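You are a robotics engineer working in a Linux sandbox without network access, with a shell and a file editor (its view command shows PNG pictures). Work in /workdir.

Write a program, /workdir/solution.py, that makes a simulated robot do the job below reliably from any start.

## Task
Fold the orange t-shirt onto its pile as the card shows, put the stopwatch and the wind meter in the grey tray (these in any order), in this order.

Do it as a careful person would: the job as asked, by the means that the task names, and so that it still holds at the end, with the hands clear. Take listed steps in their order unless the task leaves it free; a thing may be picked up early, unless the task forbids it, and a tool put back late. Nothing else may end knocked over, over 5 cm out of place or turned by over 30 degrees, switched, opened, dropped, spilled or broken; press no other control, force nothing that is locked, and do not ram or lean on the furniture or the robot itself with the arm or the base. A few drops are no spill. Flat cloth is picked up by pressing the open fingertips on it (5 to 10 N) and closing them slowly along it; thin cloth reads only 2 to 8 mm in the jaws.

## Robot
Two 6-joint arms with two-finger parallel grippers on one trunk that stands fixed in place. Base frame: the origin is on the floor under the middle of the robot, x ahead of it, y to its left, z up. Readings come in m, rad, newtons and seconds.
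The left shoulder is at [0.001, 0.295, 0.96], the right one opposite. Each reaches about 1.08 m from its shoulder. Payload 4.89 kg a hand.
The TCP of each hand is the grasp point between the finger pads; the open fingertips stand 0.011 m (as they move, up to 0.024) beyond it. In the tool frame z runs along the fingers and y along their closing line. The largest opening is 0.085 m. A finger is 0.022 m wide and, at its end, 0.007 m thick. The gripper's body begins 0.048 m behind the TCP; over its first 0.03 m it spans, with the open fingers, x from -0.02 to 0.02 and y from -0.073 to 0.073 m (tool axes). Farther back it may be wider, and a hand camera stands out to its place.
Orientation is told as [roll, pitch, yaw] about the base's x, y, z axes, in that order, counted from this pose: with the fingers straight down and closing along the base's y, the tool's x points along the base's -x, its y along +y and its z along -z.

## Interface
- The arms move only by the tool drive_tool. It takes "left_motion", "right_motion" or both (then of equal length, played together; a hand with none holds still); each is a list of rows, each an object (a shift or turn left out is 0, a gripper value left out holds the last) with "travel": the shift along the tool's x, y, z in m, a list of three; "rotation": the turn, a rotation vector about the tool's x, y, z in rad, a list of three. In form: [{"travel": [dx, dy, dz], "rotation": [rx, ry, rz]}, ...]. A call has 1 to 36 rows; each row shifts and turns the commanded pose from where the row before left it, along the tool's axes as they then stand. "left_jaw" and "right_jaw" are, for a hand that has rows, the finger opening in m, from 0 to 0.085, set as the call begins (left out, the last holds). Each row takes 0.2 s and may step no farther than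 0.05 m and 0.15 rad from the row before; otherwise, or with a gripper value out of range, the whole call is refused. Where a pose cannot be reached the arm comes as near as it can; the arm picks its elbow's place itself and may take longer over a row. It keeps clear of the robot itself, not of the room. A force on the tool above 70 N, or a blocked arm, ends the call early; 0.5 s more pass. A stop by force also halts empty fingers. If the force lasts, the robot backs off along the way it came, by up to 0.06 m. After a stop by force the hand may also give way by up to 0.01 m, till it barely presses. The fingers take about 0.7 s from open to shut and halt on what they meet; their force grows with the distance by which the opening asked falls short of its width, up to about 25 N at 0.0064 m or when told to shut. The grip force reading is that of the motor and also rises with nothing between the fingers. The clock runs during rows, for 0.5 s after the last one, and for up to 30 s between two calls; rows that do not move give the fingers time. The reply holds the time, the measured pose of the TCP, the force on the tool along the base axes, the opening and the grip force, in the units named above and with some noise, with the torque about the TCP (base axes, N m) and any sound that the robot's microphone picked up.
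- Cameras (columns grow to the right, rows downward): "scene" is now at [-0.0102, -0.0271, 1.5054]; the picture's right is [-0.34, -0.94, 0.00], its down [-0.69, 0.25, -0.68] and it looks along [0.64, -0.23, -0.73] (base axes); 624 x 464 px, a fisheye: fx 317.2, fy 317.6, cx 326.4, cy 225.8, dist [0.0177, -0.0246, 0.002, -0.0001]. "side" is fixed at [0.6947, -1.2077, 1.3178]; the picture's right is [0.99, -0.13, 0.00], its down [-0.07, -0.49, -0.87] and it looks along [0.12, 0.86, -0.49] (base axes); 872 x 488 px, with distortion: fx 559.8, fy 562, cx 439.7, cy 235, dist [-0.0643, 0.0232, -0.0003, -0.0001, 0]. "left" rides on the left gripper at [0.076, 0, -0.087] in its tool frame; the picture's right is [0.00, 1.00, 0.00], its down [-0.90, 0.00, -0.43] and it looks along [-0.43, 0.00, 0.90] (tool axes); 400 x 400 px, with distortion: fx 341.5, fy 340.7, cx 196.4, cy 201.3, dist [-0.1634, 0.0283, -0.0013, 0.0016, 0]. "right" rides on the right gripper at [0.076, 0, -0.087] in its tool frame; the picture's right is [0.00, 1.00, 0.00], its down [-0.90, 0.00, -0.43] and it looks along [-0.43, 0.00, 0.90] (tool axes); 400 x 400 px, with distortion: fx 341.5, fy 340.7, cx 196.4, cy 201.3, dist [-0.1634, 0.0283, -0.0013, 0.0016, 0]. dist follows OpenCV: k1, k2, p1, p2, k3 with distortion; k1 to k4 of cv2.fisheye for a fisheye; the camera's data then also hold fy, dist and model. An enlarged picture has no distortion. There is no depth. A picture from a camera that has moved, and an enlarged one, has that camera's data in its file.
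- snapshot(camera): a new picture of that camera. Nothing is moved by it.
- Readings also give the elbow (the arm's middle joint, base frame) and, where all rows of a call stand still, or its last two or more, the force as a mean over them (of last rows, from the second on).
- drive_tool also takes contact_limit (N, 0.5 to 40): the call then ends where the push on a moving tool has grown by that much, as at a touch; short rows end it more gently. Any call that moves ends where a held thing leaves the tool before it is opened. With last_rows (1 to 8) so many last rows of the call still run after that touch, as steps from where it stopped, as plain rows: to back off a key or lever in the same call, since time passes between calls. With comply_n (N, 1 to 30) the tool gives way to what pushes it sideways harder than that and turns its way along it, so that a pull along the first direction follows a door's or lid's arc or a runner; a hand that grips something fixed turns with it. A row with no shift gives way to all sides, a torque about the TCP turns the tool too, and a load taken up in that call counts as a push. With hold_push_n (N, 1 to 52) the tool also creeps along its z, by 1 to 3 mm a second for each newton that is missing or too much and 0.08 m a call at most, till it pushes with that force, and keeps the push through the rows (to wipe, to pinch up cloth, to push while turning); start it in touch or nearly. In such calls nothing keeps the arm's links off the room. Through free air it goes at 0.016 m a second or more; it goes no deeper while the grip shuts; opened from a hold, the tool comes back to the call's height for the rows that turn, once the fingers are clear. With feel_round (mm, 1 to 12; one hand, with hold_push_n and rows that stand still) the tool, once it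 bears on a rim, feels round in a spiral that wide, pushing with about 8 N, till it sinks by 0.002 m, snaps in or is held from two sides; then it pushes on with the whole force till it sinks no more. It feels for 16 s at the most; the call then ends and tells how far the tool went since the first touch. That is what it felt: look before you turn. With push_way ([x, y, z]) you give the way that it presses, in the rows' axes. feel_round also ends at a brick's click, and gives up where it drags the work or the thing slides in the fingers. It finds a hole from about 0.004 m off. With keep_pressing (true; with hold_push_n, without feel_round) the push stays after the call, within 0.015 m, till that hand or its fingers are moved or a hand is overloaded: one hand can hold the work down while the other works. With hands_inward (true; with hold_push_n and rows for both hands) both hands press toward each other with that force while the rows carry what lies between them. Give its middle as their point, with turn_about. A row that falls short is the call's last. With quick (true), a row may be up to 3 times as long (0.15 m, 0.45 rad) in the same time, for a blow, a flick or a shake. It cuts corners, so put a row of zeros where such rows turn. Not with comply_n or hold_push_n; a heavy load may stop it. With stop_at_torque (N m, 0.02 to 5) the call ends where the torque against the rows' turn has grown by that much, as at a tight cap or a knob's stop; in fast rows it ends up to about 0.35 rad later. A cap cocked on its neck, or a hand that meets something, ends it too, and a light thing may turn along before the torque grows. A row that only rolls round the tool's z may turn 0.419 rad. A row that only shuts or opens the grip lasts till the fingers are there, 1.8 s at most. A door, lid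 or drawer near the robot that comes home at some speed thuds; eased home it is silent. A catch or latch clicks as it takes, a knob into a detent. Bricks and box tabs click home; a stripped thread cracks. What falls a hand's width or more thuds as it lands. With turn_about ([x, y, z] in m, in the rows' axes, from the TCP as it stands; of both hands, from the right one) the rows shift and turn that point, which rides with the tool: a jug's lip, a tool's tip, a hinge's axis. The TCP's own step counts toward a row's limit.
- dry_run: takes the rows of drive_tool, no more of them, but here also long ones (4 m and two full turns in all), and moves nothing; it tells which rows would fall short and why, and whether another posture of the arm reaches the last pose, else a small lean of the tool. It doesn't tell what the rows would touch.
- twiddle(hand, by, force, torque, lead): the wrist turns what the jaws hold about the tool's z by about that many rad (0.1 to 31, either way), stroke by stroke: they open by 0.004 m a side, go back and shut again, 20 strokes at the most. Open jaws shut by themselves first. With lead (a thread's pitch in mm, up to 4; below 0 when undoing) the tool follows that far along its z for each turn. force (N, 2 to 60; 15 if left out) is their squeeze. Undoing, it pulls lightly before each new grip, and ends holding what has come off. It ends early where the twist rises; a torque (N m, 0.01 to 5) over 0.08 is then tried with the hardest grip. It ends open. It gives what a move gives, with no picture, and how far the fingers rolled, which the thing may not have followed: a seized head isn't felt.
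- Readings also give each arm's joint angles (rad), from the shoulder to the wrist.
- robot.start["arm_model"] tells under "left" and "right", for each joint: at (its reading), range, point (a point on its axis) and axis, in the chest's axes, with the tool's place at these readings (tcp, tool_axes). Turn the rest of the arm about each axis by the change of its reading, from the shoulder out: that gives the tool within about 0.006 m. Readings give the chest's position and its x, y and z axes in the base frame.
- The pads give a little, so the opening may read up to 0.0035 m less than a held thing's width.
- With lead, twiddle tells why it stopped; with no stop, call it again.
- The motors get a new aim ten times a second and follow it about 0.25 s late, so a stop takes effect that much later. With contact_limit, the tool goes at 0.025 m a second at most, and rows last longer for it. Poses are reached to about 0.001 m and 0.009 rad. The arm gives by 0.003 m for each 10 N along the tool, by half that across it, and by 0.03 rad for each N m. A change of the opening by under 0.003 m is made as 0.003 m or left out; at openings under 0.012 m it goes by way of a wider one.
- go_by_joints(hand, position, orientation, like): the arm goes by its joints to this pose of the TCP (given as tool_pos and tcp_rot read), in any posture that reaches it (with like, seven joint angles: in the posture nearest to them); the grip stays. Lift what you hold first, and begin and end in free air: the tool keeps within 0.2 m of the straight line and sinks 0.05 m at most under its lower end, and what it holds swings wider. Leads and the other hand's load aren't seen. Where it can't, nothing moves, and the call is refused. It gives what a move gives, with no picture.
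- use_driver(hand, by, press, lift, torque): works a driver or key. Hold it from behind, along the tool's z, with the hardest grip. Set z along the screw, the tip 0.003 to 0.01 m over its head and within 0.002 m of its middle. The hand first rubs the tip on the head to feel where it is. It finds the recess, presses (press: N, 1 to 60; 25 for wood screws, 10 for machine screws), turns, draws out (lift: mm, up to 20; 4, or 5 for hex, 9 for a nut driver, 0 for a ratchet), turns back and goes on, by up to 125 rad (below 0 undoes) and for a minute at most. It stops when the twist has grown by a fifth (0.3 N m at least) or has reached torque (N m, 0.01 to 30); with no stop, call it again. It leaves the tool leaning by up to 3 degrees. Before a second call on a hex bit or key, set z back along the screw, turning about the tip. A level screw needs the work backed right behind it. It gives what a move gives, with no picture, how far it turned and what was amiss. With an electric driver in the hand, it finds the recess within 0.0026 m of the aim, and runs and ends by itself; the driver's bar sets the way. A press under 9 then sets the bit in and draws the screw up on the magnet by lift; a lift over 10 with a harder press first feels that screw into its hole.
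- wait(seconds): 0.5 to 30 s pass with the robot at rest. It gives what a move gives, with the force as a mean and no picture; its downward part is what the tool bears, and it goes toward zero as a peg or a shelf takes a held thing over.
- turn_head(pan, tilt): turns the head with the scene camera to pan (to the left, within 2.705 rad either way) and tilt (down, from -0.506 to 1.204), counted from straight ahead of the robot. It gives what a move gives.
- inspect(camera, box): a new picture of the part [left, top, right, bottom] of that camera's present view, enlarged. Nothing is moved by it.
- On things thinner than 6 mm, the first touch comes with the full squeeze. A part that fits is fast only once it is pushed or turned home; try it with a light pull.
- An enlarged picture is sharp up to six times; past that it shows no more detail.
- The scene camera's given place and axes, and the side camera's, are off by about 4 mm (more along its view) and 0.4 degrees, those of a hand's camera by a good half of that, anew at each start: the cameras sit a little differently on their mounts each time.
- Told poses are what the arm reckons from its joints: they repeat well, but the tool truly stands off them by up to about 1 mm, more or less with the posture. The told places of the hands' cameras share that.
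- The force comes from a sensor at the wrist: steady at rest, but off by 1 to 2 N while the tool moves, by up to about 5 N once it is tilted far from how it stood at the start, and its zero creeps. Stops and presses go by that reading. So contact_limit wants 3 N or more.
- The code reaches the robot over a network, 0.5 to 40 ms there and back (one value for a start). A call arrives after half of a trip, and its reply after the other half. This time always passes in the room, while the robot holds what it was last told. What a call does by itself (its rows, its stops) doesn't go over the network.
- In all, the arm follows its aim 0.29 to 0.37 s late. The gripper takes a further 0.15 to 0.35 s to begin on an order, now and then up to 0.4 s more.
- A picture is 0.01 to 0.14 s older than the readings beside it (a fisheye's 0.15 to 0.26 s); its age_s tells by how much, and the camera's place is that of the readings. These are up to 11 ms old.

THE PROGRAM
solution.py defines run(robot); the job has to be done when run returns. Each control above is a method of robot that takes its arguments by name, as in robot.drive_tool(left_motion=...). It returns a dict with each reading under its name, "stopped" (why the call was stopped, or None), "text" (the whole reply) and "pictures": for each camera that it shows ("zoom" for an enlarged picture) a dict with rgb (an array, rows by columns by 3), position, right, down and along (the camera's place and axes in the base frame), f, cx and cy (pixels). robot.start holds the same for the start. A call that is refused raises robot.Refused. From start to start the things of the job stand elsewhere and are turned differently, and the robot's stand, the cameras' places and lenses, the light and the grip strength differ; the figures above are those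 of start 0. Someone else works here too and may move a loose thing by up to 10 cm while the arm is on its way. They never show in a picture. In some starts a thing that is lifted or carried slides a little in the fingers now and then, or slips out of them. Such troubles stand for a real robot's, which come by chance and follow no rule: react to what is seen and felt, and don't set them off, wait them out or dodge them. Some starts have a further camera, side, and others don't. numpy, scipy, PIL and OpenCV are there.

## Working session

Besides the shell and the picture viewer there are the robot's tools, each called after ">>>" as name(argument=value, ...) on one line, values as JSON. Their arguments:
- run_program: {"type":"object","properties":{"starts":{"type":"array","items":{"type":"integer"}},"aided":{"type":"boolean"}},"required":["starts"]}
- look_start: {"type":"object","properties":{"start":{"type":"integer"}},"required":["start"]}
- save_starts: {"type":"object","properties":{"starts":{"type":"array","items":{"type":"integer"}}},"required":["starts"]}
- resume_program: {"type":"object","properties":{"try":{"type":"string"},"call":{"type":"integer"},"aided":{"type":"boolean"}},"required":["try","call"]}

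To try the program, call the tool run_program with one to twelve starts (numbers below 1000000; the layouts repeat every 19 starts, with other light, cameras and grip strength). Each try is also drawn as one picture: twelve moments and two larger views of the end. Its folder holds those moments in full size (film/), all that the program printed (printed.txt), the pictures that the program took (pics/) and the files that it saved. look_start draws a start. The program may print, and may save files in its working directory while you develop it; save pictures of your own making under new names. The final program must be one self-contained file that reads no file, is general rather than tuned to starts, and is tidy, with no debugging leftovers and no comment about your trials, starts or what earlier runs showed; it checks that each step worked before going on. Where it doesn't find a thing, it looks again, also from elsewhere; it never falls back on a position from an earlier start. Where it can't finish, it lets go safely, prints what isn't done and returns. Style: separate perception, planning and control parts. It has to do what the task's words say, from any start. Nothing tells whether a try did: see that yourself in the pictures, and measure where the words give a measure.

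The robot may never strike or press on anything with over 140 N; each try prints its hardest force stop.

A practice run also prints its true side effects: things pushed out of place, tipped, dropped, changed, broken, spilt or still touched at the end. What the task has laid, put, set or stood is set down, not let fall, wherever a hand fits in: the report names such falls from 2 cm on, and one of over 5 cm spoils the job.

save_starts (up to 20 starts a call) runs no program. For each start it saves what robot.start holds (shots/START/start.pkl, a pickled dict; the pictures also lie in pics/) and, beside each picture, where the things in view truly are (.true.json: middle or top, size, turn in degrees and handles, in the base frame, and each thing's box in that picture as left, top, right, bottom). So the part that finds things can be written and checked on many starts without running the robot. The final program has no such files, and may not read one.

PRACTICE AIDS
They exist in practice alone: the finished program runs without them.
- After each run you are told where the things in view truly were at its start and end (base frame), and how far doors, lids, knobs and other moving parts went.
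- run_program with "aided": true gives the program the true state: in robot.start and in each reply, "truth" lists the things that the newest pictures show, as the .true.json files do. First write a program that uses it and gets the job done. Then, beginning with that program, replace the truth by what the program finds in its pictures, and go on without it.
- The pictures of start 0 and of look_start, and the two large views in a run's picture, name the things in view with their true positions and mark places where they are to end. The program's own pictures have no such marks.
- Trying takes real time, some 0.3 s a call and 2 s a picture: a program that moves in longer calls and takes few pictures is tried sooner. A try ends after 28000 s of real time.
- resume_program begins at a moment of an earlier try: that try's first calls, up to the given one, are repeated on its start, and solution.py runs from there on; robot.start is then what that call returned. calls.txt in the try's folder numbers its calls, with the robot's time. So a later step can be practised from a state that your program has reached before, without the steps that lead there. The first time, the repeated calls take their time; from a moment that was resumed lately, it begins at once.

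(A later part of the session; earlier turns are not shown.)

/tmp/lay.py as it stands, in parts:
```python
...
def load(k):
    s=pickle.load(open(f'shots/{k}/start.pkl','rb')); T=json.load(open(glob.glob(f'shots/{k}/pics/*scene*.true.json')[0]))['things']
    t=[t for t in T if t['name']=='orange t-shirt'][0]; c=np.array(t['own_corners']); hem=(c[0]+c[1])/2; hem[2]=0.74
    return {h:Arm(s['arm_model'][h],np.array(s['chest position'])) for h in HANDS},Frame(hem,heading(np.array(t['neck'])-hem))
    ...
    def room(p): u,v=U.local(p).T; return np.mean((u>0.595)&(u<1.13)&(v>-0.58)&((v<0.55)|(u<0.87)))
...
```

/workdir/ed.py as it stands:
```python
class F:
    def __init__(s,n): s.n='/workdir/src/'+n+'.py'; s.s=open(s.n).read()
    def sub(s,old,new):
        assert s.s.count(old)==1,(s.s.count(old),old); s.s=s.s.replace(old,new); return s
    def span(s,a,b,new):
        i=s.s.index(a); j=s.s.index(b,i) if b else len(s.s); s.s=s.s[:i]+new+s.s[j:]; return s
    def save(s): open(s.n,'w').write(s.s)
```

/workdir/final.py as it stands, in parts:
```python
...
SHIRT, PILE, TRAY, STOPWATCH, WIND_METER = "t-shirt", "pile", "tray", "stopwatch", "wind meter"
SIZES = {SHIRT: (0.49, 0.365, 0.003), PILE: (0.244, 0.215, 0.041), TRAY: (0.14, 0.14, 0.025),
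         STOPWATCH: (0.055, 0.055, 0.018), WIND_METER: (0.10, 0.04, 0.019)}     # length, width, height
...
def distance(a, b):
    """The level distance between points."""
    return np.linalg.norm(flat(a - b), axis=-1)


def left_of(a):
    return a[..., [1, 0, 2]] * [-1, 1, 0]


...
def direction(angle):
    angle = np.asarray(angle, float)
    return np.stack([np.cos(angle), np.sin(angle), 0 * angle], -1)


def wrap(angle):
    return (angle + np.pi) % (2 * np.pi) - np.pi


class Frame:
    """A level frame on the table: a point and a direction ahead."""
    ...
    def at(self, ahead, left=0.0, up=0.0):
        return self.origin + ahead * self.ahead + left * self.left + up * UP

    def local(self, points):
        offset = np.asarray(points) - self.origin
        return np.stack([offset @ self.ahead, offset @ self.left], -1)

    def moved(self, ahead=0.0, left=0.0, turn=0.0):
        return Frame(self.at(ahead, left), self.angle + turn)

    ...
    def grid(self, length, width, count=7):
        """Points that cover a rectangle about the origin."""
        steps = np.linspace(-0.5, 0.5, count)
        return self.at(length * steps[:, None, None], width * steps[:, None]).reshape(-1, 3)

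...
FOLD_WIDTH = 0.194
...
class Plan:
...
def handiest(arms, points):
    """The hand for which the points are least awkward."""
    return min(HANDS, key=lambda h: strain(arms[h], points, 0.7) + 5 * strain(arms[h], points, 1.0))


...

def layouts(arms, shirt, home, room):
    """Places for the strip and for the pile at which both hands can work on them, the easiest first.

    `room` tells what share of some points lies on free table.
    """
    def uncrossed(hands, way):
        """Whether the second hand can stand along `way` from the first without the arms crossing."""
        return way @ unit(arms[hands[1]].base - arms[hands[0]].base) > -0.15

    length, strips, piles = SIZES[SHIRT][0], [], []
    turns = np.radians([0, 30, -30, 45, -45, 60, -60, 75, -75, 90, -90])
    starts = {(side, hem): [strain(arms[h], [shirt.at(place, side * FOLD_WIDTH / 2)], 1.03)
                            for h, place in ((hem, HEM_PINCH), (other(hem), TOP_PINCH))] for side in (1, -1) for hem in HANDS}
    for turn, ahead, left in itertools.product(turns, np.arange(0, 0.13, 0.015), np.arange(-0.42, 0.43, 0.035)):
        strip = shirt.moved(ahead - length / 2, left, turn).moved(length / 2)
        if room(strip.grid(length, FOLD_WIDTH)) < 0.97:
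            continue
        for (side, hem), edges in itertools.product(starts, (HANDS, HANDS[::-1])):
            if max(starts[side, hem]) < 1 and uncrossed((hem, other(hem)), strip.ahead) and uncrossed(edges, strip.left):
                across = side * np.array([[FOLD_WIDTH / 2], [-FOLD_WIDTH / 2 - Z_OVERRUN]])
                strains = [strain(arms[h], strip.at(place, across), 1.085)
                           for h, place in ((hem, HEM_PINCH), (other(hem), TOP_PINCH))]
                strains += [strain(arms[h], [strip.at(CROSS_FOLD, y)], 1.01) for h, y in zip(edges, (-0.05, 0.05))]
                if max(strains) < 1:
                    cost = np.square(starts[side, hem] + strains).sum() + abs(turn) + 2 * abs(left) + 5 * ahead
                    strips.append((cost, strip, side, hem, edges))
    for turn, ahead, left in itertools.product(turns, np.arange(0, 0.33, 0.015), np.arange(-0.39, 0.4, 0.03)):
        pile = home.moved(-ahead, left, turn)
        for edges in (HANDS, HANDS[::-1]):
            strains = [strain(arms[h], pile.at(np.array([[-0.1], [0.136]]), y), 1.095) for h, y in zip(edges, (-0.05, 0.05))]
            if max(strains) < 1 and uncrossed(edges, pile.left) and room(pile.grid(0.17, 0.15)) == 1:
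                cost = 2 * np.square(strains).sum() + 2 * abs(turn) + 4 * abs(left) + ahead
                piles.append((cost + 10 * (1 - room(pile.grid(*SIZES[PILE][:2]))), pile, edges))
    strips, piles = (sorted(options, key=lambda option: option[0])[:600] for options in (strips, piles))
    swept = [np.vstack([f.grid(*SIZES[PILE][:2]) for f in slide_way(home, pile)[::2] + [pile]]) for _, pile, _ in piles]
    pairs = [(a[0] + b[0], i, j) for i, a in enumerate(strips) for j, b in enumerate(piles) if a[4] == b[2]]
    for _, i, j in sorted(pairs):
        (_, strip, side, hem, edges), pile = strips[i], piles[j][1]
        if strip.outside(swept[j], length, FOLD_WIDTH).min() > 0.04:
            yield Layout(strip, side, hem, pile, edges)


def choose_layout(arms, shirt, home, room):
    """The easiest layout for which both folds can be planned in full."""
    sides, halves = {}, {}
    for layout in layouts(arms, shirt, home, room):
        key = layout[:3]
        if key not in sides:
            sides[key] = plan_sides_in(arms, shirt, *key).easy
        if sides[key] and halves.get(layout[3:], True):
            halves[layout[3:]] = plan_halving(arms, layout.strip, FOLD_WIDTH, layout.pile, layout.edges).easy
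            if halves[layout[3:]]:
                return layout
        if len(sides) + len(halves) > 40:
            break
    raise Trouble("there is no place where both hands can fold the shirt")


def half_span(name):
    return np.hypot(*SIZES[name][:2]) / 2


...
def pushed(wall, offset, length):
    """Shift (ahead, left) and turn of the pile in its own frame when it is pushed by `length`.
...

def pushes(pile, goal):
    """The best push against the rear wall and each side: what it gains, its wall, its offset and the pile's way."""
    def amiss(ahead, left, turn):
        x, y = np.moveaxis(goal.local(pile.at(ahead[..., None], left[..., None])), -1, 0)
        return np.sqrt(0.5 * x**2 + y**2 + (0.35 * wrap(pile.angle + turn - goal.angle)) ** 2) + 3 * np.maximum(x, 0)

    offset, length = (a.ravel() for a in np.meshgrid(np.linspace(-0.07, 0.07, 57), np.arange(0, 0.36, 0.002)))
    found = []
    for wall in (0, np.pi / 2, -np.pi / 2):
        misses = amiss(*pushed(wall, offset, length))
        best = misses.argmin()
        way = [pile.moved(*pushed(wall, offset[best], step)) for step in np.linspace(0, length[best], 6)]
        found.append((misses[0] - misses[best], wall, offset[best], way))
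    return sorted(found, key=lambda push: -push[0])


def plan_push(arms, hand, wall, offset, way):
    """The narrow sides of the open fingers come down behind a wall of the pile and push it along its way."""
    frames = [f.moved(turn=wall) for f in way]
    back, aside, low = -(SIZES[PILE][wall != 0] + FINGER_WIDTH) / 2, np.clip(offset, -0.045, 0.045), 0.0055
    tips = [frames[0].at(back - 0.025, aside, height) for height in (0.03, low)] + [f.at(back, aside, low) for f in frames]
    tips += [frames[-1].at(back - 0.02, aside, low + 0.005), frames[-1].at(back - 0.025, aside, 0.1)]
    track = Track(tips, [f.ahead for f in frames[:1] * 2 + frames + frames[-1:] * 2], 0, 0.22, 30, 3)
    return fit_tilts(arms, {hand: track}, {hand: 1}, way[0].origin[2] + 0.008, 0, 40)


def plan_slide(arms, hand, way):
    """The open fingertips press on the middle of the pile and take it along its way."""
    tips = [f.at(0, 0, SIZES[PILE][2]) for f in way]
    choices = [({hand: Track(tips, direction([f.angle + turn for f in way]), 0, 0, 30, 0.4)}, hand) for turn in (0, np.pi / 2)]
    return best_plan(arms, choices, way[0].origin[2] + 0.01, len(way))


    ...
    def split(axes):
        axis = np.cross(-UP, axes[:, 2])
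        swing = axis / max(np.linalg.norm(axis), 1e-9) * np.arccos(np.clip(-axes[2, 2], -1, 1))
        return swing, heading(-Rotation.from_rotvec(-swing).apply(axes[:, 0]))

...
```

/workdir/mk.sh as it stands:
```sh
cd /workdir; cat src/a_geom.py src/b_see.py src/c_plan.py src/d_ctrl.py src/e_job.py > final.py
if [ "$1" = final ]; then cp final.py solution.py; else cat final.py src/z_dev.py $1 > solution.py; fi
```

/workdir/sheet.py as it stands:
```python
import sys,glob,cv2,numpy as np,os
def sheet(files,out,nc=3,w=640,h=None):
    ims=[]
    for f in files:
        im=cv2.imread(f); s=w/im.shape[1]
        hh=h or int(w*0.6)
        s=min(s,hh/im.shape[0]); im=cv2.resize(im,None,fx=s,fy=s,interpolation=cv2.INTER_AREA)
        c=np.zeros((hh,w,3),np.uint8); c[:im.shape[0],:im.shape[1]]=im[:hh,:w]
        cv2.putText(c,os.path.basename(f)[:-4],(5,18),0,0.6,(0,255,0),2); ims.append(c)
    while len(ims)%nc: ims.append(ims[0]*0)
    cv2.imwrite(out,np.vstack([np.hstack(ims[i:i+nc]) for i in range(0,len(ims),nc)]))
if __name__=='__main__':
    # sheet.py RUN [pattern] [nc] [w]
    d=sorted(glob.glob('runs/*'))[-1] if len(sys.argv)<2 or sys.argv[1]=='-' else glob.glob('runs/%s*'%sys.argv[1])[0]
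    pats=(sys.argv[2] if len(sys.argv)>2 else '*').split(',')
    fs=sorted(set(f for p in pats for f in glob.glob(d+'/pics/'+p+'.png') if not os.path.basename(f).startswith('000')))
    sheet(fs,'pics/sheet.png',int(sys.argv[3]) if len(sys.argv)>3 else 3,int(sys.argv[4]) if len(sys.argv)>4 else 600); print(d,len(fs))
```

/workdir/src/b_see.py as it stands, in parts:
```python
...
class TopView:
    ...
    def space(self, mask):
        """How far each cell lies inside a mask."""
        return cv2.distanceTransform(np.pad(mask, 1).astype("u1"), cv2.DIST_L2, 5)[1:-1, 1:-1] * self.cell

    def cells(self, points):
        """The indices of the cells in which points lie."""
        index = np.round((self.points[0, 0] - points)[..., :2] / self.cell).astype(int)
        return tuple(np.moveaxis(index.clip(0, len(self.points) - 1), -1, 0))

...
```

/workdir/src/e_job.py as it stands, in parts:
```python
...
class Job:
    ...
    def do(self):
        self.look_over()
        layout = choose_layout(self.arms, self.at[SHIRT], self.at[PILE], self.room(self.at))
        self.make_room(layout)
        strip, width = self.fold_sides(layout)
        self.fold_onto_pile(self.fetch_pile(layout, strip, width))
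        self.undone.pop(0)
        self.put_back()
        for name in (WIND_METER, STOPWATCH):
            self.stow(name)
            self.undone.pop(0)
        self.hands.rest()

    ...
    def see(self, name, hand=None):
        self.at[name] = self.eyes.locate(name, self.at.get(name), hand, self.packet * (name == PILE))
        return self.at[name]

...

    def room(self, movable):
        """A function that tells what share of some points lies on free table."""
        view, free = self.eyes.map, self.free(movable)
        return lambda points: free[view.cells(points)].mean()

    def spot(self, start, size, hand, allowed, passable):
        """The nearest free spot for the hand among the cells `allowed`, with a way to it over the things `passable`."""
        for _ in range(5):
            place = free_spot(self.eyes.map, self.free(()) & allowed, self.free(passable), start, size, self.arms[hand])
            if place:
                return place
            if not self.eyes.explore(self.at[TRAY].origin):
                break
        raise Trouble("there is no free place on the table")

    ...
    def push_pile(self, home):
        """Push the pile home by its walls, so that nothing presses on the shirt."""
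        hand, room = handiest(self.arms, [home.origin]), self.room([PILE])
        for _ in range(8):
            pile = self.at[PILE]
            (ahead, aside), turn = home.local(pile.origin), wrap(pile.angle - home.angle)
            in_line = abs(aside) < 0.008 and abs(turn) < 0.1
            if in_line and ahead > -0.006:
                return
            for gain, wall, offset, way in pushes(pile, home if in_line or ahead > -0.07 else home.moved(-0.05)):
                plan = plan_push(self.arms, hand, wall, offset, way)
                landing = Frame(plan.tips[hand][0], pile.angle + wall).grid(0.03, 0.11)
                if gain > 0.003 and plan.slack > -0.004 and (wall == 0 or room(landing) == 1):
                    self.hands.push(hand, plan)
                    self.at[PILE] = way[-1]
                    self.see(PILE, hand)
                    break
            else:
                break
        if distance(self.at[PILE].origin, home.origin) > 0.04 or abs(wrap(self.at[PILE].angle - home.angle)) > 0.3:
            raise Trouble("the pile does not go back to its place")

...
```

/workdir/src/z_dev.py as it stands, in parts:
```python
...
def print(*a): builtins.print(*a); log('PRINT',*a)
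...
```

View /tmp/s.png

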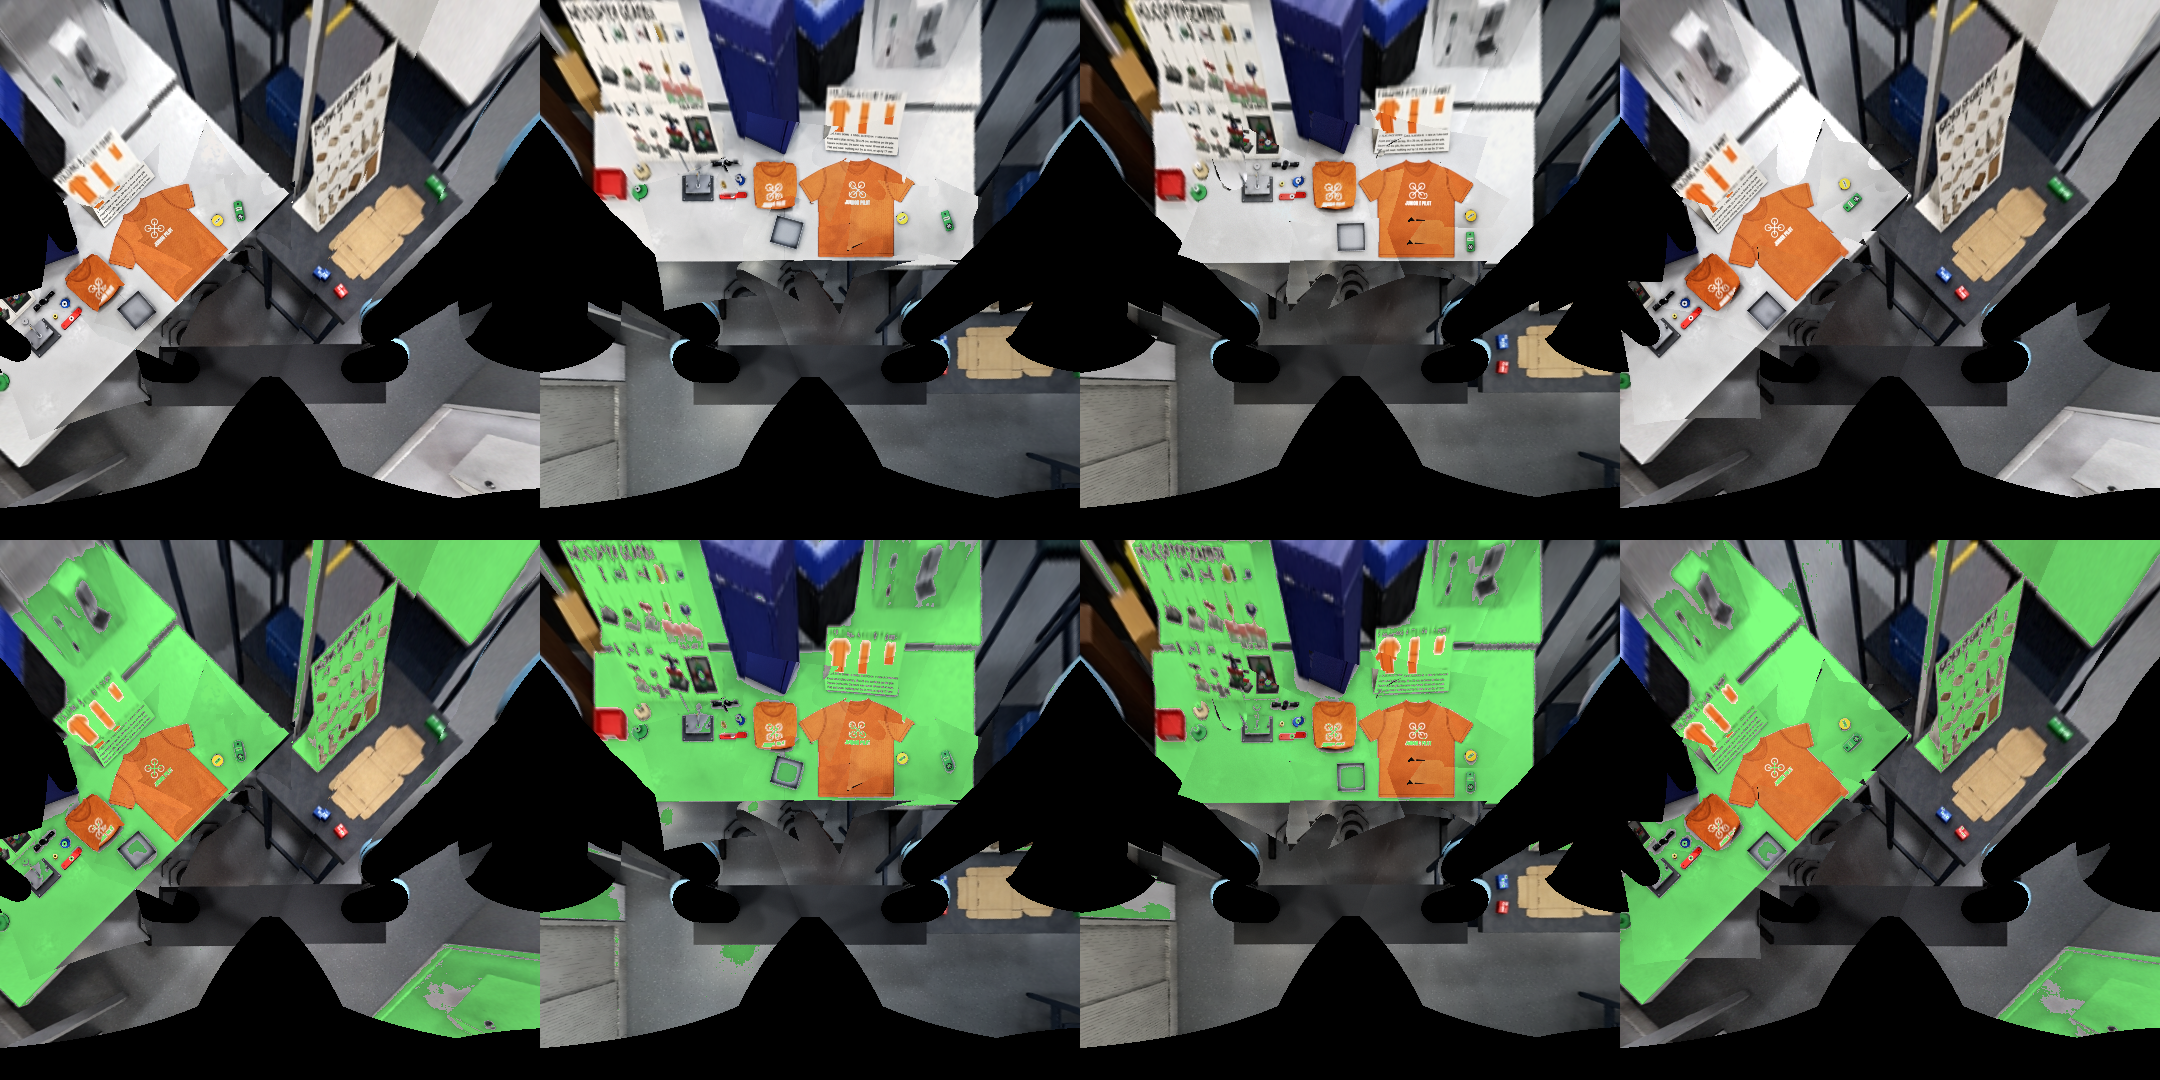

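```bash
cd /workdir && python3 - <<'E'
from ed import F
f=F('c_plan')
f.span("def pushes(","def plan_push",'''def pushes(pile, goal, is_free, margin):
    """The best push against each wall, the best first: what it gains, its wall, its offset and the pile's way.

    No push brings the pile, grown by `margin`, onto anything but free table.
    """
    offsets, lengths = np.linspace(-0.065, 0.065, 53), np.arange(0, 0.26, 0.002)
    rim = Frame([0, 0, 0], 0).grid(*(np.array(SIZES[PILE][:2]) + 2 * margin), 5)
    found = []
    for wall in np.arange(-1, 3) * np.pi / 2:
        ahead, left, turn = (a[..., None] for a in pushed(wall, offsets[:, None], lengths))
        middle, way = pile.at(ahead, left), direction(pile.angle + turn)
        blocked = (~is_free(middle[..., None, :] + rim[:, :1] * way + rim[:, 1:2] * left_of(way))).sum(-1)
        barred = np.maximum.accumulate(blocked > np.minimum.accumulate(blocked, -1), -1)
        x, y = np.moveaxis(goal.local(middle), -1, 0)
        twist = wrap(pile.angle + turn[..., 0] - goal.angle)
        misses = np.sqrt(0.5 * x**2 + y**2 + (0.4 * twist) ** 2) + 3 * np.maximum(x, 0) + 10 * barred
        i, j = np.unravel_index(misses.argmin(), misses.shape)
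        steps = [pile.moved(*pushed(wall, offsets[i], length)) for length in np.linspace(0, lengths[j], 6)]
        found.append((misses[0, 0] - misses[i, j], wall, offsets[i], steps))
    return sorted(found, key=lambda push: -push[0])


''')
f.sub("SIZES[PILE][wall != 0]","SIZES[PILE][int(abs(np.sin(wall)) > 0.5)]")
f.sub("def layouts(arms, shirt, home, room):","def layouts(arms, shirt, home, is_free):").sub("    `room` tells what share of some points lies on free table.","    `is_free` tells which points lie on free table.")
f.sub("if room(strip.grid(length, FOLD_WIDTH)) < 0.97","if is_free(strip.grid(length, FOLD_WIDTH)).mean() < 0.97").sub("room(pile.grid(0.17, 0.15)) == 1","is_free(pile.grid(0.17, 0.15)).all()")
f.sub("10 * (1 - room(pile.grid(*SIZES[PILE][:2])))","10 * (1 - is_free(pile.grid(*SIZES[PILE][:2])).mean())")
f.sub("def choose_layout(arms, shirt, home, room)","def choose_layout(arms, shirt, home, is_free)").sub("in layouts(arms, shirt, home, room)","in layouts(arms, shirt, home, is_free)")
f.sub("def half_span(name):",'''def in_line(pile, home):
    """Whether a straight push from behind brings the pile home."""
    return abs(home.local(pile.origin)[1]) < 0.008 and abs(wrap(pile.angle - home.angle)) < 0.1


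def half_span(name):''')
f.sub("def plan_slide(",'''def next_push(arms, hand, pile, home, is_free):
    """The plan of the most useful push that the hand can make, and where it leaves the pile; None if there is none."""
    far = np.linalg.norm([*home.local(pile.origin) * [0, 1], 0.4 * wrap(pile.angle - home.angle)])
    goal = home if in_line(pile, home) else home.moved(max(-0.05 - 0.15 * min(far, 0.2), home.local(pile.origin)[0]))
    for goal, margin in ((goal, min(0.3 * far, 0.03)), (home, 0.0)):
        for gain, wall, offset, way in pushes(pile, goal, is_free, margin):
            plan = plan_push(arms, hand, wall, offset, way)
            landing = Frame(plan.tips[hand][0], pile.angle + wall).grid(0.03, 0.11)
            if gain > 0.003 and plan.slack > -0.004 and (wall == 0 or is_free(landing).all()):
                return plan, way[-1]


def plan_slide(''')
f.save()
f=F('e_job')
f.span("    def room(self","    def spot(",'''    def free_test(self, movable):
        """A function that tells which points lie on such table."""
        view, free = self.eyes.map, self.free(movable)
        return lambda points: free[view.cells(points)]

''')
f.sub("self.room(self.at))","self.free_test(self.at))")
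f.span("        hand, room = handiest","        if distance(self.at[PILE].origin, home",'''        hand = handiest(self.arms, [home.origin])
        for _ in range(10):
            if in_line(self.at[PILE], home) and abs(home.local(self.at[PILE].origin)[0]) < 0.006:
                return
            push = next_push(self.arms, hand, self.at[PILE], home, self.free_test([PILE]))
            if push is None:
                break
            plan, self.at[PILE] = push
            self.hands.push(hand, plan)
            self.see(PILE, hand)
''')
f.save()
E
cat > /tmp/pu.py <<'E'
exec(open('/tmp/lay.py').read().split("if __name__")[0])
rng=np.random.default_rng(1); _pp=plan_push; last=[0]
def plan_push(*a): last[0]=a; return _pp(*a)
for k,P0 in (('8',(0.71,0.22,91)),('13',(0.71,0.22,88)),('8',(0.69,0.16,76)),('0',(0.786,0.395,-5))):
    arms,S=load(k); U=S.moved(-0.609); home=U.moved(0.97,0.408,0.017)
    def is_free(p): u,v=np.moveaxis(U.local(p),-1,0); return (u>0.595)&(u<1.12)&(v>-0.58)&((v<0.54)|(u<0.86))&(v<0.65)
    f=lambda F:'(%.2f %.2f %d)'%(*U.local(F.origin),np.degrees(wrap(F.angle-U.angle)))
    for eff in (0.7,0.85,1.0,1.1):
        P=U.moved(*P0[:2],np.radians(P0[2])); o=[]; hit=0
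        for i in range(10):
            if in_line(P,home) and abs(home.local(P.origin)[0])<0.006: break
            r=next_push(arms,'left',P,home,is_free)
            if r is None: break
            _,_,wall,off,way=last[0]; t=wrap(way[-1].angle-P.angle); L=distance(way[-1].origin,P.origin)/np.sinc(t/2/np.pi)
            P=P.moved(*pushed(wall,off*(eff if abs(off)>0.04 else 1),L)).moved(*rng.normal(0,0.001+0.02*L,2),rng.normal(0,0.015)); o.append('w%d'%round(wall/np.pi*2)+f(P))
            u,v=U.local(P.grid(0.244,0.215)).T; hit+=((u>0.87)&(v>0.55)|(u>1.14)).any()
        print(k,eff,hit,' '.join(o),home.local(P.origin).round(3))
E
python3 /tmp/pu.py
```

```text
8 0.7 0 w0(0.75 0.43 65) w-1(0.83 0.38 56) w2(0.80 0.35 51) w-1(0.90 0.24 33) w1(0.83 0.38 14) w0(0.91 0.39 5) w1(0.90 0.41 3) w0(0.97 0.42 1) [-0.002  0.011]
8 0.85 0 w0(0.76 0.41 60) w-1(0.84 0.35 45) w1(0.81 0.40 36) w-1(0.81 0.39 35) w2(0.80 0.37 32) w0(0.80 0.38 31) w-1(0.85 0.28 16) w1(0.83 0.40 2) w0(0.97 0.41 0) [0.001 0.   ]
8 1.0 0 w0(0.77 0.42 54) w-1(0.81 0.39 47) w1(0.80 0.39 45) w-1(0.89 0.25 16) w1(0.86 0.40 0) w0(0.97 0.40 0) [-0.    -0.004]
8 1.1 0 w0(0.77 0.42 50) w-1(0.80 0.40 44) w1(0.76 0.45 31) w-1(0.77 0.44 31) w1(0.76 0.45 29) w-1(0.81 0.33 9) w0(0.91 0.34 2) w1(0.91 0.41 0) w0(0.97 0.41 -1) [-0.001  0.002]
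13 0.7 5 w0(0.77 0.43 60) w0(0.78 0.45 59) w-1(0.82 0.42 54) w1(0.80 0.43 50) w-1(0.84 0.40 43) w1(0.80 0.45 36) w0(0.83 0.47 32) w1(0.82 0.49 29) w0(0.82 0.49 27) w1(0.82 0.51 24) [-0.152  0.106]
13 0.85 0 w0(0.77 0.42 55) w1(0.75 0.43 53) w-1(0.83 0.36 40) w1(0.80 0.40 33) w2(0.76 0.38 26) w-1(0.80 0.30 14) w1(0.78 0.40 2) w0(0.97 0.40 0) [ 0.001 -0.004]
13 1.0 0 w0(0.79 0.42 50) w-1(0.80 0.41 48) w1(0.80 0.41 45) w1(0.77 0.45 36) w-1(0.77 0.44 35) w1(0.76 0.45 32) w-1(0.77 0.45 31) w1(0.76 0.45 30) w-1(0.82 0.32 19) w0(0.90 0.33 6) [-0.076 -0.073]
13 1.1 0 w0(0.79 0.42 46) w-1(0.83 0.39 36) w-1(0.88 0.28 12) w1(0.86 0.40 1) w0(0.97 0.39 0) w1(0.97 0.41 1) [-0.001  0.001]
8 0.7 0 w0(0.80 0.36 49) w-1(0.91 0.26 33) w1(0.85 0.37 16) w0(0.91 0.38 10) w1(0.91 0.39 9) w1(0.90 0.39 7) w1(0.90 0.40 6) w0(0.97 0.41 1) [-0. -0.]
8 0.85 0 w0(0.81 0.36 41) w-1(0.88 0.24 23) w1(0.83 0.40 4) w0(0.92 0.40 0) w1(0.92 0.41 0) w0(0.97 0.41 0) [ 0.001 -0.003]
8 1.0 4 w0(0.82 0.35 36) w1(0.79 0.39 29) w0(0.83 0.41 20) w1(0.83 0.43 16) w0(0.88 0.44 8) w0(0.92 0.44 1) [-0.047  0.035]
8 1.1 3 w0(0.83 0.35 31) w1(0.79 0.43 12) w0(0.81 0.43 9) w0(0.82 0.43 8) w0(0.86 0.44 0) w0(0.92 0.44 0) [-0.051  0.029]
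0 0.7 0 w0(0.91 0.39 0) w1(0.92 0.41 0) w0(0.97 0.41 0) [-0.001  0.002]
0 0.85 0 w0(0.91 0.39 0) w1(0.91 0.41 0) w0(0.97 0.41 1) [0.001 0.001]
0 1.0 0 w0(0.91 0.39 0) w1(0.91 0.41 0) w0(0.97 0.41 0) [-0.002  0.001]
0 1.1 0 w0(0.91 0.39 1) w1(0.91 0.41 1) w0(0.97 0.41 2) [0.001 0.   ]
```

```bash
cd /workdir && python3 - <<'E'
from ed import F
f=F('c_plan')
f.span("def pushes(","def plan_push",'''def pushes(pile, home, clearance, lining_up):
    """The best push against each wall, the best first: what it gains, its wall, its offset and the pile's way.

    While lining up, only the turn and the sideways miss count, and the pile
    keeps behind its home. No push brings it nearer to what it might hit.
    """
    offsets, lengths = np.linspace(-0.065, 0.065, 53), np.arange(0, 0.26, 0.002)
    body = Frame([0, 0, 0], 0).grid(*SIZES[PILE][:2], 5)
    found = []
    for wall in (0, np.pi / 2, -np.pi / 2):
        ahead, left, turn = (a[..., None] for a in pushed(wall, offsets[:, None], lengths))
        middle, way = pile.at(ahead, left), direction(pile.angle + turn)
        room = clearance(middle[..., None, :] + body[:, :1] * way + body[:, 1:2] * left_of(way))
        crowded = np.maximum(0.03 * lining_up - room, 0).sum(-1)
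        barred = np.maximum.accumulate(crowded > np.minimum.accumulate(crowded, -1) + 0.02, -1)
        x, y = np.moveaxis(home.local(middle), -1, 0)
        twist = wrap(pile.angle + turn[..., 0] - home.angle)
        if lining_up:
            misses = 0.5 * np.abs(twist) + 0.5 * np.abs(y) + 3 * np.maximum(x + 0.04 + 0.1 * np.abs(twist), 0)
        else:
            misses = np.sqrt(0.5 * x**2 + y**2 + (0.2 * twist) ** 2) + 3 * np.maximum(x, 0)
        i, j = np.unravel_index((misses + 10 * barred + 0.01 * lengths).argmin(), misses.shape)
        steps = [pile.moved(*pushed(wall, offsets[i], length)) for length in np.linspace(0, lengths[j], 6)]
        found.append((misses[0, 0] - misses[i, j], wall, offsets[i], steps))
    return sorted(found, key=lambda push: -push[0])


''')
f.sub("SIZES[PILE][int(abs(np.sin(wall)) > 0.5)]","SIZES[PILE][wall != 0]")
f.span("def next_push(","def plan_slide(",'''def next_push(arms, hand, pile, home, clearance):
    """The plan of the most useful push that the hand can make, and where it leaves the pile; None if there is none."""
    for lining_up in (False,) if in_line(pile, home) else (True, False):
        for gain, wall, offset, way in pushes(pile, home, clearance, lining_up):
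            plan = plan_push(arms, hand, wall, offset, way)
            landing = Frame(plan.tips[hand][0], pile.angle + wall).grid(0.03, 0.11)
            if gain > 0.004 and plan.slack > -0.004 and (wall == 0 or clearance(landing).min() > 0):
                return plan, way[-1]


''')
f.s=f.s.replace("home, is_free)","home, clearance)")
f.sub("`is_free` tells which points lie on free table.","`clearance` tells how much free table there is round points.")
f.sub("if is_free(strip.grid(length, FOLD_WIDTH)).mean() < 0.97","if clearance(strip.grid(length, FOLD_WIDTH)).min() < -0.02").sub("is_free(pile.grid(0.17, 0.15)).all()","clearance(pile.grid(0.17, 0.15)).min() > 0")
f.sub("10 * (1 - is_free(pile.grid(*SIZES[PILE][:2])).mean())","10 * np.mean(clearance(pile.grid(*SIZES[PILE][:2])) < 0)")
f.sub("abs(home.local(pile.origin)[1]) < 0.008 and abs(wrap(pile.angle - home.angle)) < 0.1","abs(home.local(pile.origin)[1]) < 0.009 and abs(wrap(pile.angle - home.angle)) < 0.1")
f.save()
f=F('e_job')
f.span("    def free_test(self","    def spot(",'''    def clearance(self, movable):
        """A function that tells how far points lie inside such table, or (below 0) outside it."""
        view, free = self.eyes.map, self.free(movable)
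        depth = view.space(free) - view.space(~free)
        return lambda points: depth[view.cells(points)]

''')
f.s=f.s.replace("self.free_test(","self.clearance(")
f.save()
E
sed -i 's/    def is_free(p).*/    def is_free(p): u,v=np.moveaxis(U.local(p),-1,0); return np.min([u-0.595,1.12-u,v+0.58,np.maximum(0.54-v,0.86-u),0.65-v],0)/' /tmp/pu.py; python3 /tmp/pu.py
```

```text
8 0.7 4 w0(0.77 0.46 61) w-1(0.94 0.29 31) w1(0.89 0.39 18) w1(0.89 0.41 17) w0(0.91 0.41 14) w1(0.91 0.42 13) w1(0.90 0.42 12) w0(0.91 0.43 12) w1(0.91 0.43 11) w1(0.91 0.43 11) [-0.063  0.027]
8 0.85 1 w0(0.79 0.46 54) w-1(0.86 0.41 42) w-1(0.96 0.18 7) w1(0.95 0.40 0) w0(0.97 0.40 1) w1(0.97 0.41 0) [-0.001 -0.002]
8 1.0 0 w0(0.79 0.46 48) w-1(0.90 0.24 4) w1(0.90 0.40 2) w0(0.97 0.40 1) [-0.002 -0.006]
8 1.1 0 w0(0.80 0.45 43) w-1(0.88 0.22 -3) w1(0.88 0.41 0) w0(0.97 0.41 0) [-0.001  0.005]
13 0.7 0 w0(0.77 0.44 60) w-1(0.85 0.39 47) w-1(0.99 0.17 17) w1(0.95 0.40 0) w1(0.95 0.41 0) w0(0.97 0.41 1) [0. 0.]
13 0.85 0 w0(0.79 0.44 53) w-1(0.93 0.24 14) w1(0.91 0.41 0) w0(0.97 0.41 1) [ 0.    -0.003]
13 1.0 0 w0(0.79 0.44 49) w-1(0.91 0.21 4) w1(0.91 0.40 0) w0(0.97 0.41 1) [-0.001 -0.003]
13 1.1 0 w0(0.80 0.43 43) w-1(0.89 0.20 -2) w1(0.90 0.40 0) w0(0.97 0.40 0) [ 0.001 -0.003]
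8 0.7 0 w0(0.81 0.38 44) w-1(0.93 0.15 14) w1(0.89 0.41 1) w0(0.97 0.41 0) [-0.002  0.001]
8 0.85 0 w0(0.83 0.37 37) w-1(0.92 0.17 6) w1(0.91 0.40 0) w0(0.97 0.41 0) [-0.    -0.002]
8 1.0 0 w0(0.84 0.36 31) w-1(0.89 0.19 2) w1(0.88 0.41 0) w0(0.97 0.41 0) [-0.001  0.002]
8 1.1 0 w0(0.84 0.36 28) w-1(0.88 0.21 -1) w1(0.88 0.40 1) w0(0.97 0.41 1) [-0.002 -0.002]
0 0.7 0 w0(0.82 0.39 -1) w1(0.82 0.41 1) w0(0.97 0.41 0) [0.002 0.004]
0 0.85 0 w0(0.83 0.39 0) w1(0.83 0.41 0) w0(0.97 0.41 2) [ 0.001 -0.002]
0 1.0 0 w0(0.83 0.39 1) w1(0.83 0.41 1) w0(0.97 0.41 2) [ 0.001 -0.003]
0 1.1 0 w0(0.83 0.39 1) w1(0.83 0.41 0) w0(0.98 0.40 0) [ 0.005 -0.005]
```

```bash
cd /workdir && sh mk.sh; for p in "8 13" "11 4" "6 17"; do for k in $p; do SLIP=0.3 timeout 280 python3 mock4.py $k & done; wait; done; grep -E "WARN|Error|LAYOUT|Trace" /tmp/m/{8,13,11,4,6,17}/log.txt | cut -c1-150
```

```text
WORLD 8 {'pile': ([0.965, 0.408, 1], [0.965, 0.402, 4]), 'tray': ([0.715, 0.355, -4], [0.715, 0.355, -8]), 'stopwatch': ([0.746, -0.25, -1], [0.693, 0.322, 78]), 'wind meter': ([0.702, -0.36, 146], [0.717, 0.369, 167])} t 421 cpu 55
Stopped because the pile does not go back to its place
While tidying up: the pile does not go back to its place
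Not done: putting the wind meter in the tray; putting the stopwatch in the tray; putting the tray back; putting the pile back
WORLD 13 {'pile': ([0.965, 0.408, 1], [0.785, 0.573, 15]), 'tray': ([0.689, 0.312, 2], [0.672, 0.731, -2]), 'stopwatch': ([0.818, -0.234, -20], [0.666, 0.89, -13]), 'wind meter': ([0.879, -0.339, 85], [0.771, 0.885, 85])} t 491 cpu 58
WORLD 4 {'pile': ([0.966, 0.408, 1], [0.964, 0.41, 3]), 'tray': ([0.693, 0.324, -3], [0.693, 0.324, 1]), 'stopwatch': ([0.754, -0.228, -28], [0.696, 0.294, -82]), 'wind meter': ([0.828, -0.364, -97], [0.707, 0.352, -171])} t 302 cpu 52
WORLD 11 {'pile': ([0.965, 0.408, 1], [0.963, 0.409, 1]), 'tray': ([0.678, 0.323, 0], [0.678, 0.323, -4]), 'stopwatch': ([0.85, -0.403, 66], [0.687, 0.288, 92]), 'wind meter': ([0.757, -0.364, -92], [0.674, 0.345, 175])} t 437 cpu 66
Stopped because there is no place where both hands can fold the shirt
Not done: folding the t-shirt onto its pile; putting the wind meter in the tray; putting the stopwatch in the tray
WORLD 6 {'pile': ([1.196, -0.117, -89], [1.196, -0.117, -89]), 'tray': ([1.115, 0.139, -88], [1.115, 0.139, -88]), 'stopwatch': ([0.519, 0.03, -54], [0.519, 0.03, -54]), 'wind meter': ([0.52, 0.159, 92], [0.52, 0.159, 92])} t 66 cpu 14
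Stopped because there is no place where both hands can fold the shirt
Not done: folding the t-shirt onto its pile; putting the wind meter in the tray; putting the stopwatch in the tray
WORLD 17 {'pile': ([1.196, -0.117, -89], [1.196, -0.117, -89]), 'tray': ([1.133, 0.146, -85], [1.133, 0.146, -85]), 'stopwatch': ([0.504, 0.021, -75], [0.504, 0.021, -75]), 'wind meter': ([0.397, 0.005, 128], [0.397, 0.005, 128])} t 66 cpu 14
/tmp/m/8/log.txt:LAYOUT [0.792, -0.208, 60] -1 right [0.712, 0.224, 91] ('left', 'right') cpu 8
/tmp/m/13/log.txt:LAYOUT [0.792, -0.173, 60] -1 right [0.712, 0.254, 91] ('left', 'right') cpu 20
/tmp/m/11/log.txt:LAYOUT [0.792, -0.208, 60] -1 right [0.712, 0.224, 91] ('left', 'right') cpu 8
/tmp/m/4/log.txt:LAYOUT [0.854, 0.07, 0] -1 left [0.814, 0.408, 1] ('right', 'left') cpu 11
numpy/_core/fromnumeric.py:3860: RuntimeWarning: Mean of empty slice.
  return _methods._mean(a, axis=axis, dtype=dtype,
numpy/_core/_methods.py:144: RuntimeWarning: invalid value encountered in scalar divide
  ret = ret.dtype.type(ret / rcount)
numpy/_core/fromnumeric.py:3860: RuntimeWarning: Mean of empty slice.
  return _methods._mean(a, axis=axis, dtype=dtype,
numpy/_core/_methods.py:144: RuntimeWarning: invalid value encountered in scalar divide
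  ret = ret.dtype.type(ret / rcount)
```

```bash
cd /workdir && grep -vE "^[a-z_]+<" /tmp/m/6/log.txt | cut -c1-150 | head -20; grep -E "PUSH|FOUND pile" /tmp/m/13/log.txt | head -50; python3 -c "
from sheet import sheet; import glob
sheet(sorted(glob.glob('/tmp/m/6/m_*.png'))[:6],'/tmp/s.png',3,500,500)"
```

```text
GLIMPSE t-shirt [0.983, 0.08] cpu 0.0
FOUND t-shirt None  m_01
GLIMPSE t-shirt [0.882, -0.209] cpu 0.0
FOUND t-shirt None  m_02
GLIMPSE t-shirt [0.86, -0.279] cpu 0.0
FOUND t-shirt [0.854, 0.0, 0]  m_03
GLIMPSE stopwatch [0.516, 0.026] cpu 0.0
FOUND stopwatch [0.518, 0.03, -55]  m_04
GLIMPSE wind meter [0.52, 0.158] cpu 0.0
FOUND wind meter [0.52, 0.16, -88]  m_05
GLIMPSE pile [1.192, -0.124] cpu 0.0
FOUND pile [1.197, -0.114, -89]  m_06
GLIMPSE tray [1.117, 0.139] cpu 3.4
FOUND tray [1.115, 0.139, -88]  m_07
SPOT  [1.277, 0.139, -88]
TABLE 0.7400
PRINT Stopped because there is no place where both hands can fold the shirt
PRINT Not done: folding the t-shirt onto its pile; putting the wind meter in the tray; putting the stopwatch in the tray
END
PRINT WORLD 6 {'pile': ([1.196, -0.117, -89], [1.196, -0.117, -89]), 'tray': ([1.115, 0.139, -88], [1.115, 0.139, -88]), 'stopwatch': ([0.519, 0.03, -
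FOUND pile [0.964, 0.408, 1]  m_04
FOUND pile [0.965, 0.408, 1]  m_23
FOUND pile [0.699, 0.246, 95]  m_24
PUSH  wall -1.6 off 0.065 to [0.791, 0.243, 80] slack -0.000
PUSH  wall 0.0 off 0.065 to [0.698, 0.254, 94] slack 0.064
FOUND pile [0.698, 0.254, 95]  m_26
PUSH  wall -1.6 off 0.065 to [0.792, 0.249, 79] slack -0.000
PUSH  wall 0.0 off 0.050 to [0.698, 0.264, 94] slack 0.066
FOUND pile [0.698, 0.265, 93]  m_27
PUSH  wall -1.6 off 0.065 to [0.795, 0.257, 77] slack -0.000
PUSH  wall 0.0 off 0.065 to [0.698, 0.273, 92] slack 0.066
FOUND pile [0.695, 0.271, 92]  m_28
PUSH  wall 0.0 off 0.065 to [0.747, 0.46, 58] slack -0.000
FOUND pile [0.749, 0.469, 70]  m_29
PUSH  wall -1.6 off 0.065 to [0.853, 0.41, 50] slack -0.000
FOUND pile [0.856, 0.416, 56]  m_30
PUSH  wall 1.6 off 0.053 to [0.777, 0.486, 42] slack 0.033
FOUND pile [0.772, 0.487, 37]  m_31
PUSH  wall -1.6 off 0.055 to [0.85, 0.256, 1] slack 0.066
PUSH  wall 1.6 off 0.062 to [0.765, 0.497, 35] slack 0.066
FOUND pile [0.764, 0.498, 35]  m_32
PUSH  wall -1.6 off 0.065 to [0.825, 0.311, 1] slack 0.066
PUSH  wall 0.0 off 0.065 to [0.778, 0.507, 32] slack -0.000
FOUND pile [0.778, 0.506, 32]  m_33
PUSH  wall -1.6 off 0.057 to [0.835, 0.313, 1] slack 0.066
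PUSH  wall 1.6 off 0.065 to [0.772, 0.516, 30] slack 0.066
FOUND pile [0.773, 0.518, 29]  m_34
PUSH  wall -1.6 off 0.065 to [0.816, 0.36, 1] slack 0.066
PUSH  wall 1.6 off 0.065 to [0.766, 0.531, 27] slack 0.066
FOUND pile [0.765, 0.531, 25]  m_35
PUSH  wall -1.6 off 0.065 to [0.796, 0.395, 1] slack 0.066
PUSH  wall 1.6 off 0.065 to [0.762, 0.538, 23] slack 0.066
FOUND pile [0.762, 0.537, 24]  m_36
PUSH  wall -1.6 off 0.065 to [0.792, 0.404, 1] slack 0.066
PUSH  wall 0.0 off 0.050 to [0.769, 0.541, 23] slack -0.000
FOUND pile [0.769, 0.541, 24]  m_37
PUSH  wall -1.6 off 0.062 to [0.799, 0.407, 1] slack 0.066
PUSH  wall 1.6 off 0.055 to [0.766, 0.551, 22] slack 0.066
FOUND pile [0.765, 0.551, 24]  m_38
PUSH  wall -1.6 off 0.057 to [0.798, 0.402, 1] slack 0.066
PUSH  wall 0.0 off 0.065 to [0.77, 0.553, 23] slack -0.000
FOUND pile [0.77, 0.554, 23]  m_39
PUSH  wall -1.6 off 0.055 to [0.802, 0.407, 1] slack 0.066
PUSH  wall 1.6 off 0.065 to [0.768, 0.56, 22] slack 0.066
FOUND pile [0.769, 0.561, 23]  m_40
PUSH  wall -1.6 off 0.053 to [0.802, 0.406, 1] slack 0.066
PUSH  wall 0.0 off 0.065 to [0.773, 0.563, 22] slack -0.000
FOUND pile [0.773, 0.565, 22]  m_41
PUSH  wall -1.6 off 0.048 to [0.806, 0.403, 1] slack 0.066
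PUSH  wall 0.0 off 0.065 to [0.779, 0.567, 21] slack -0.000
```

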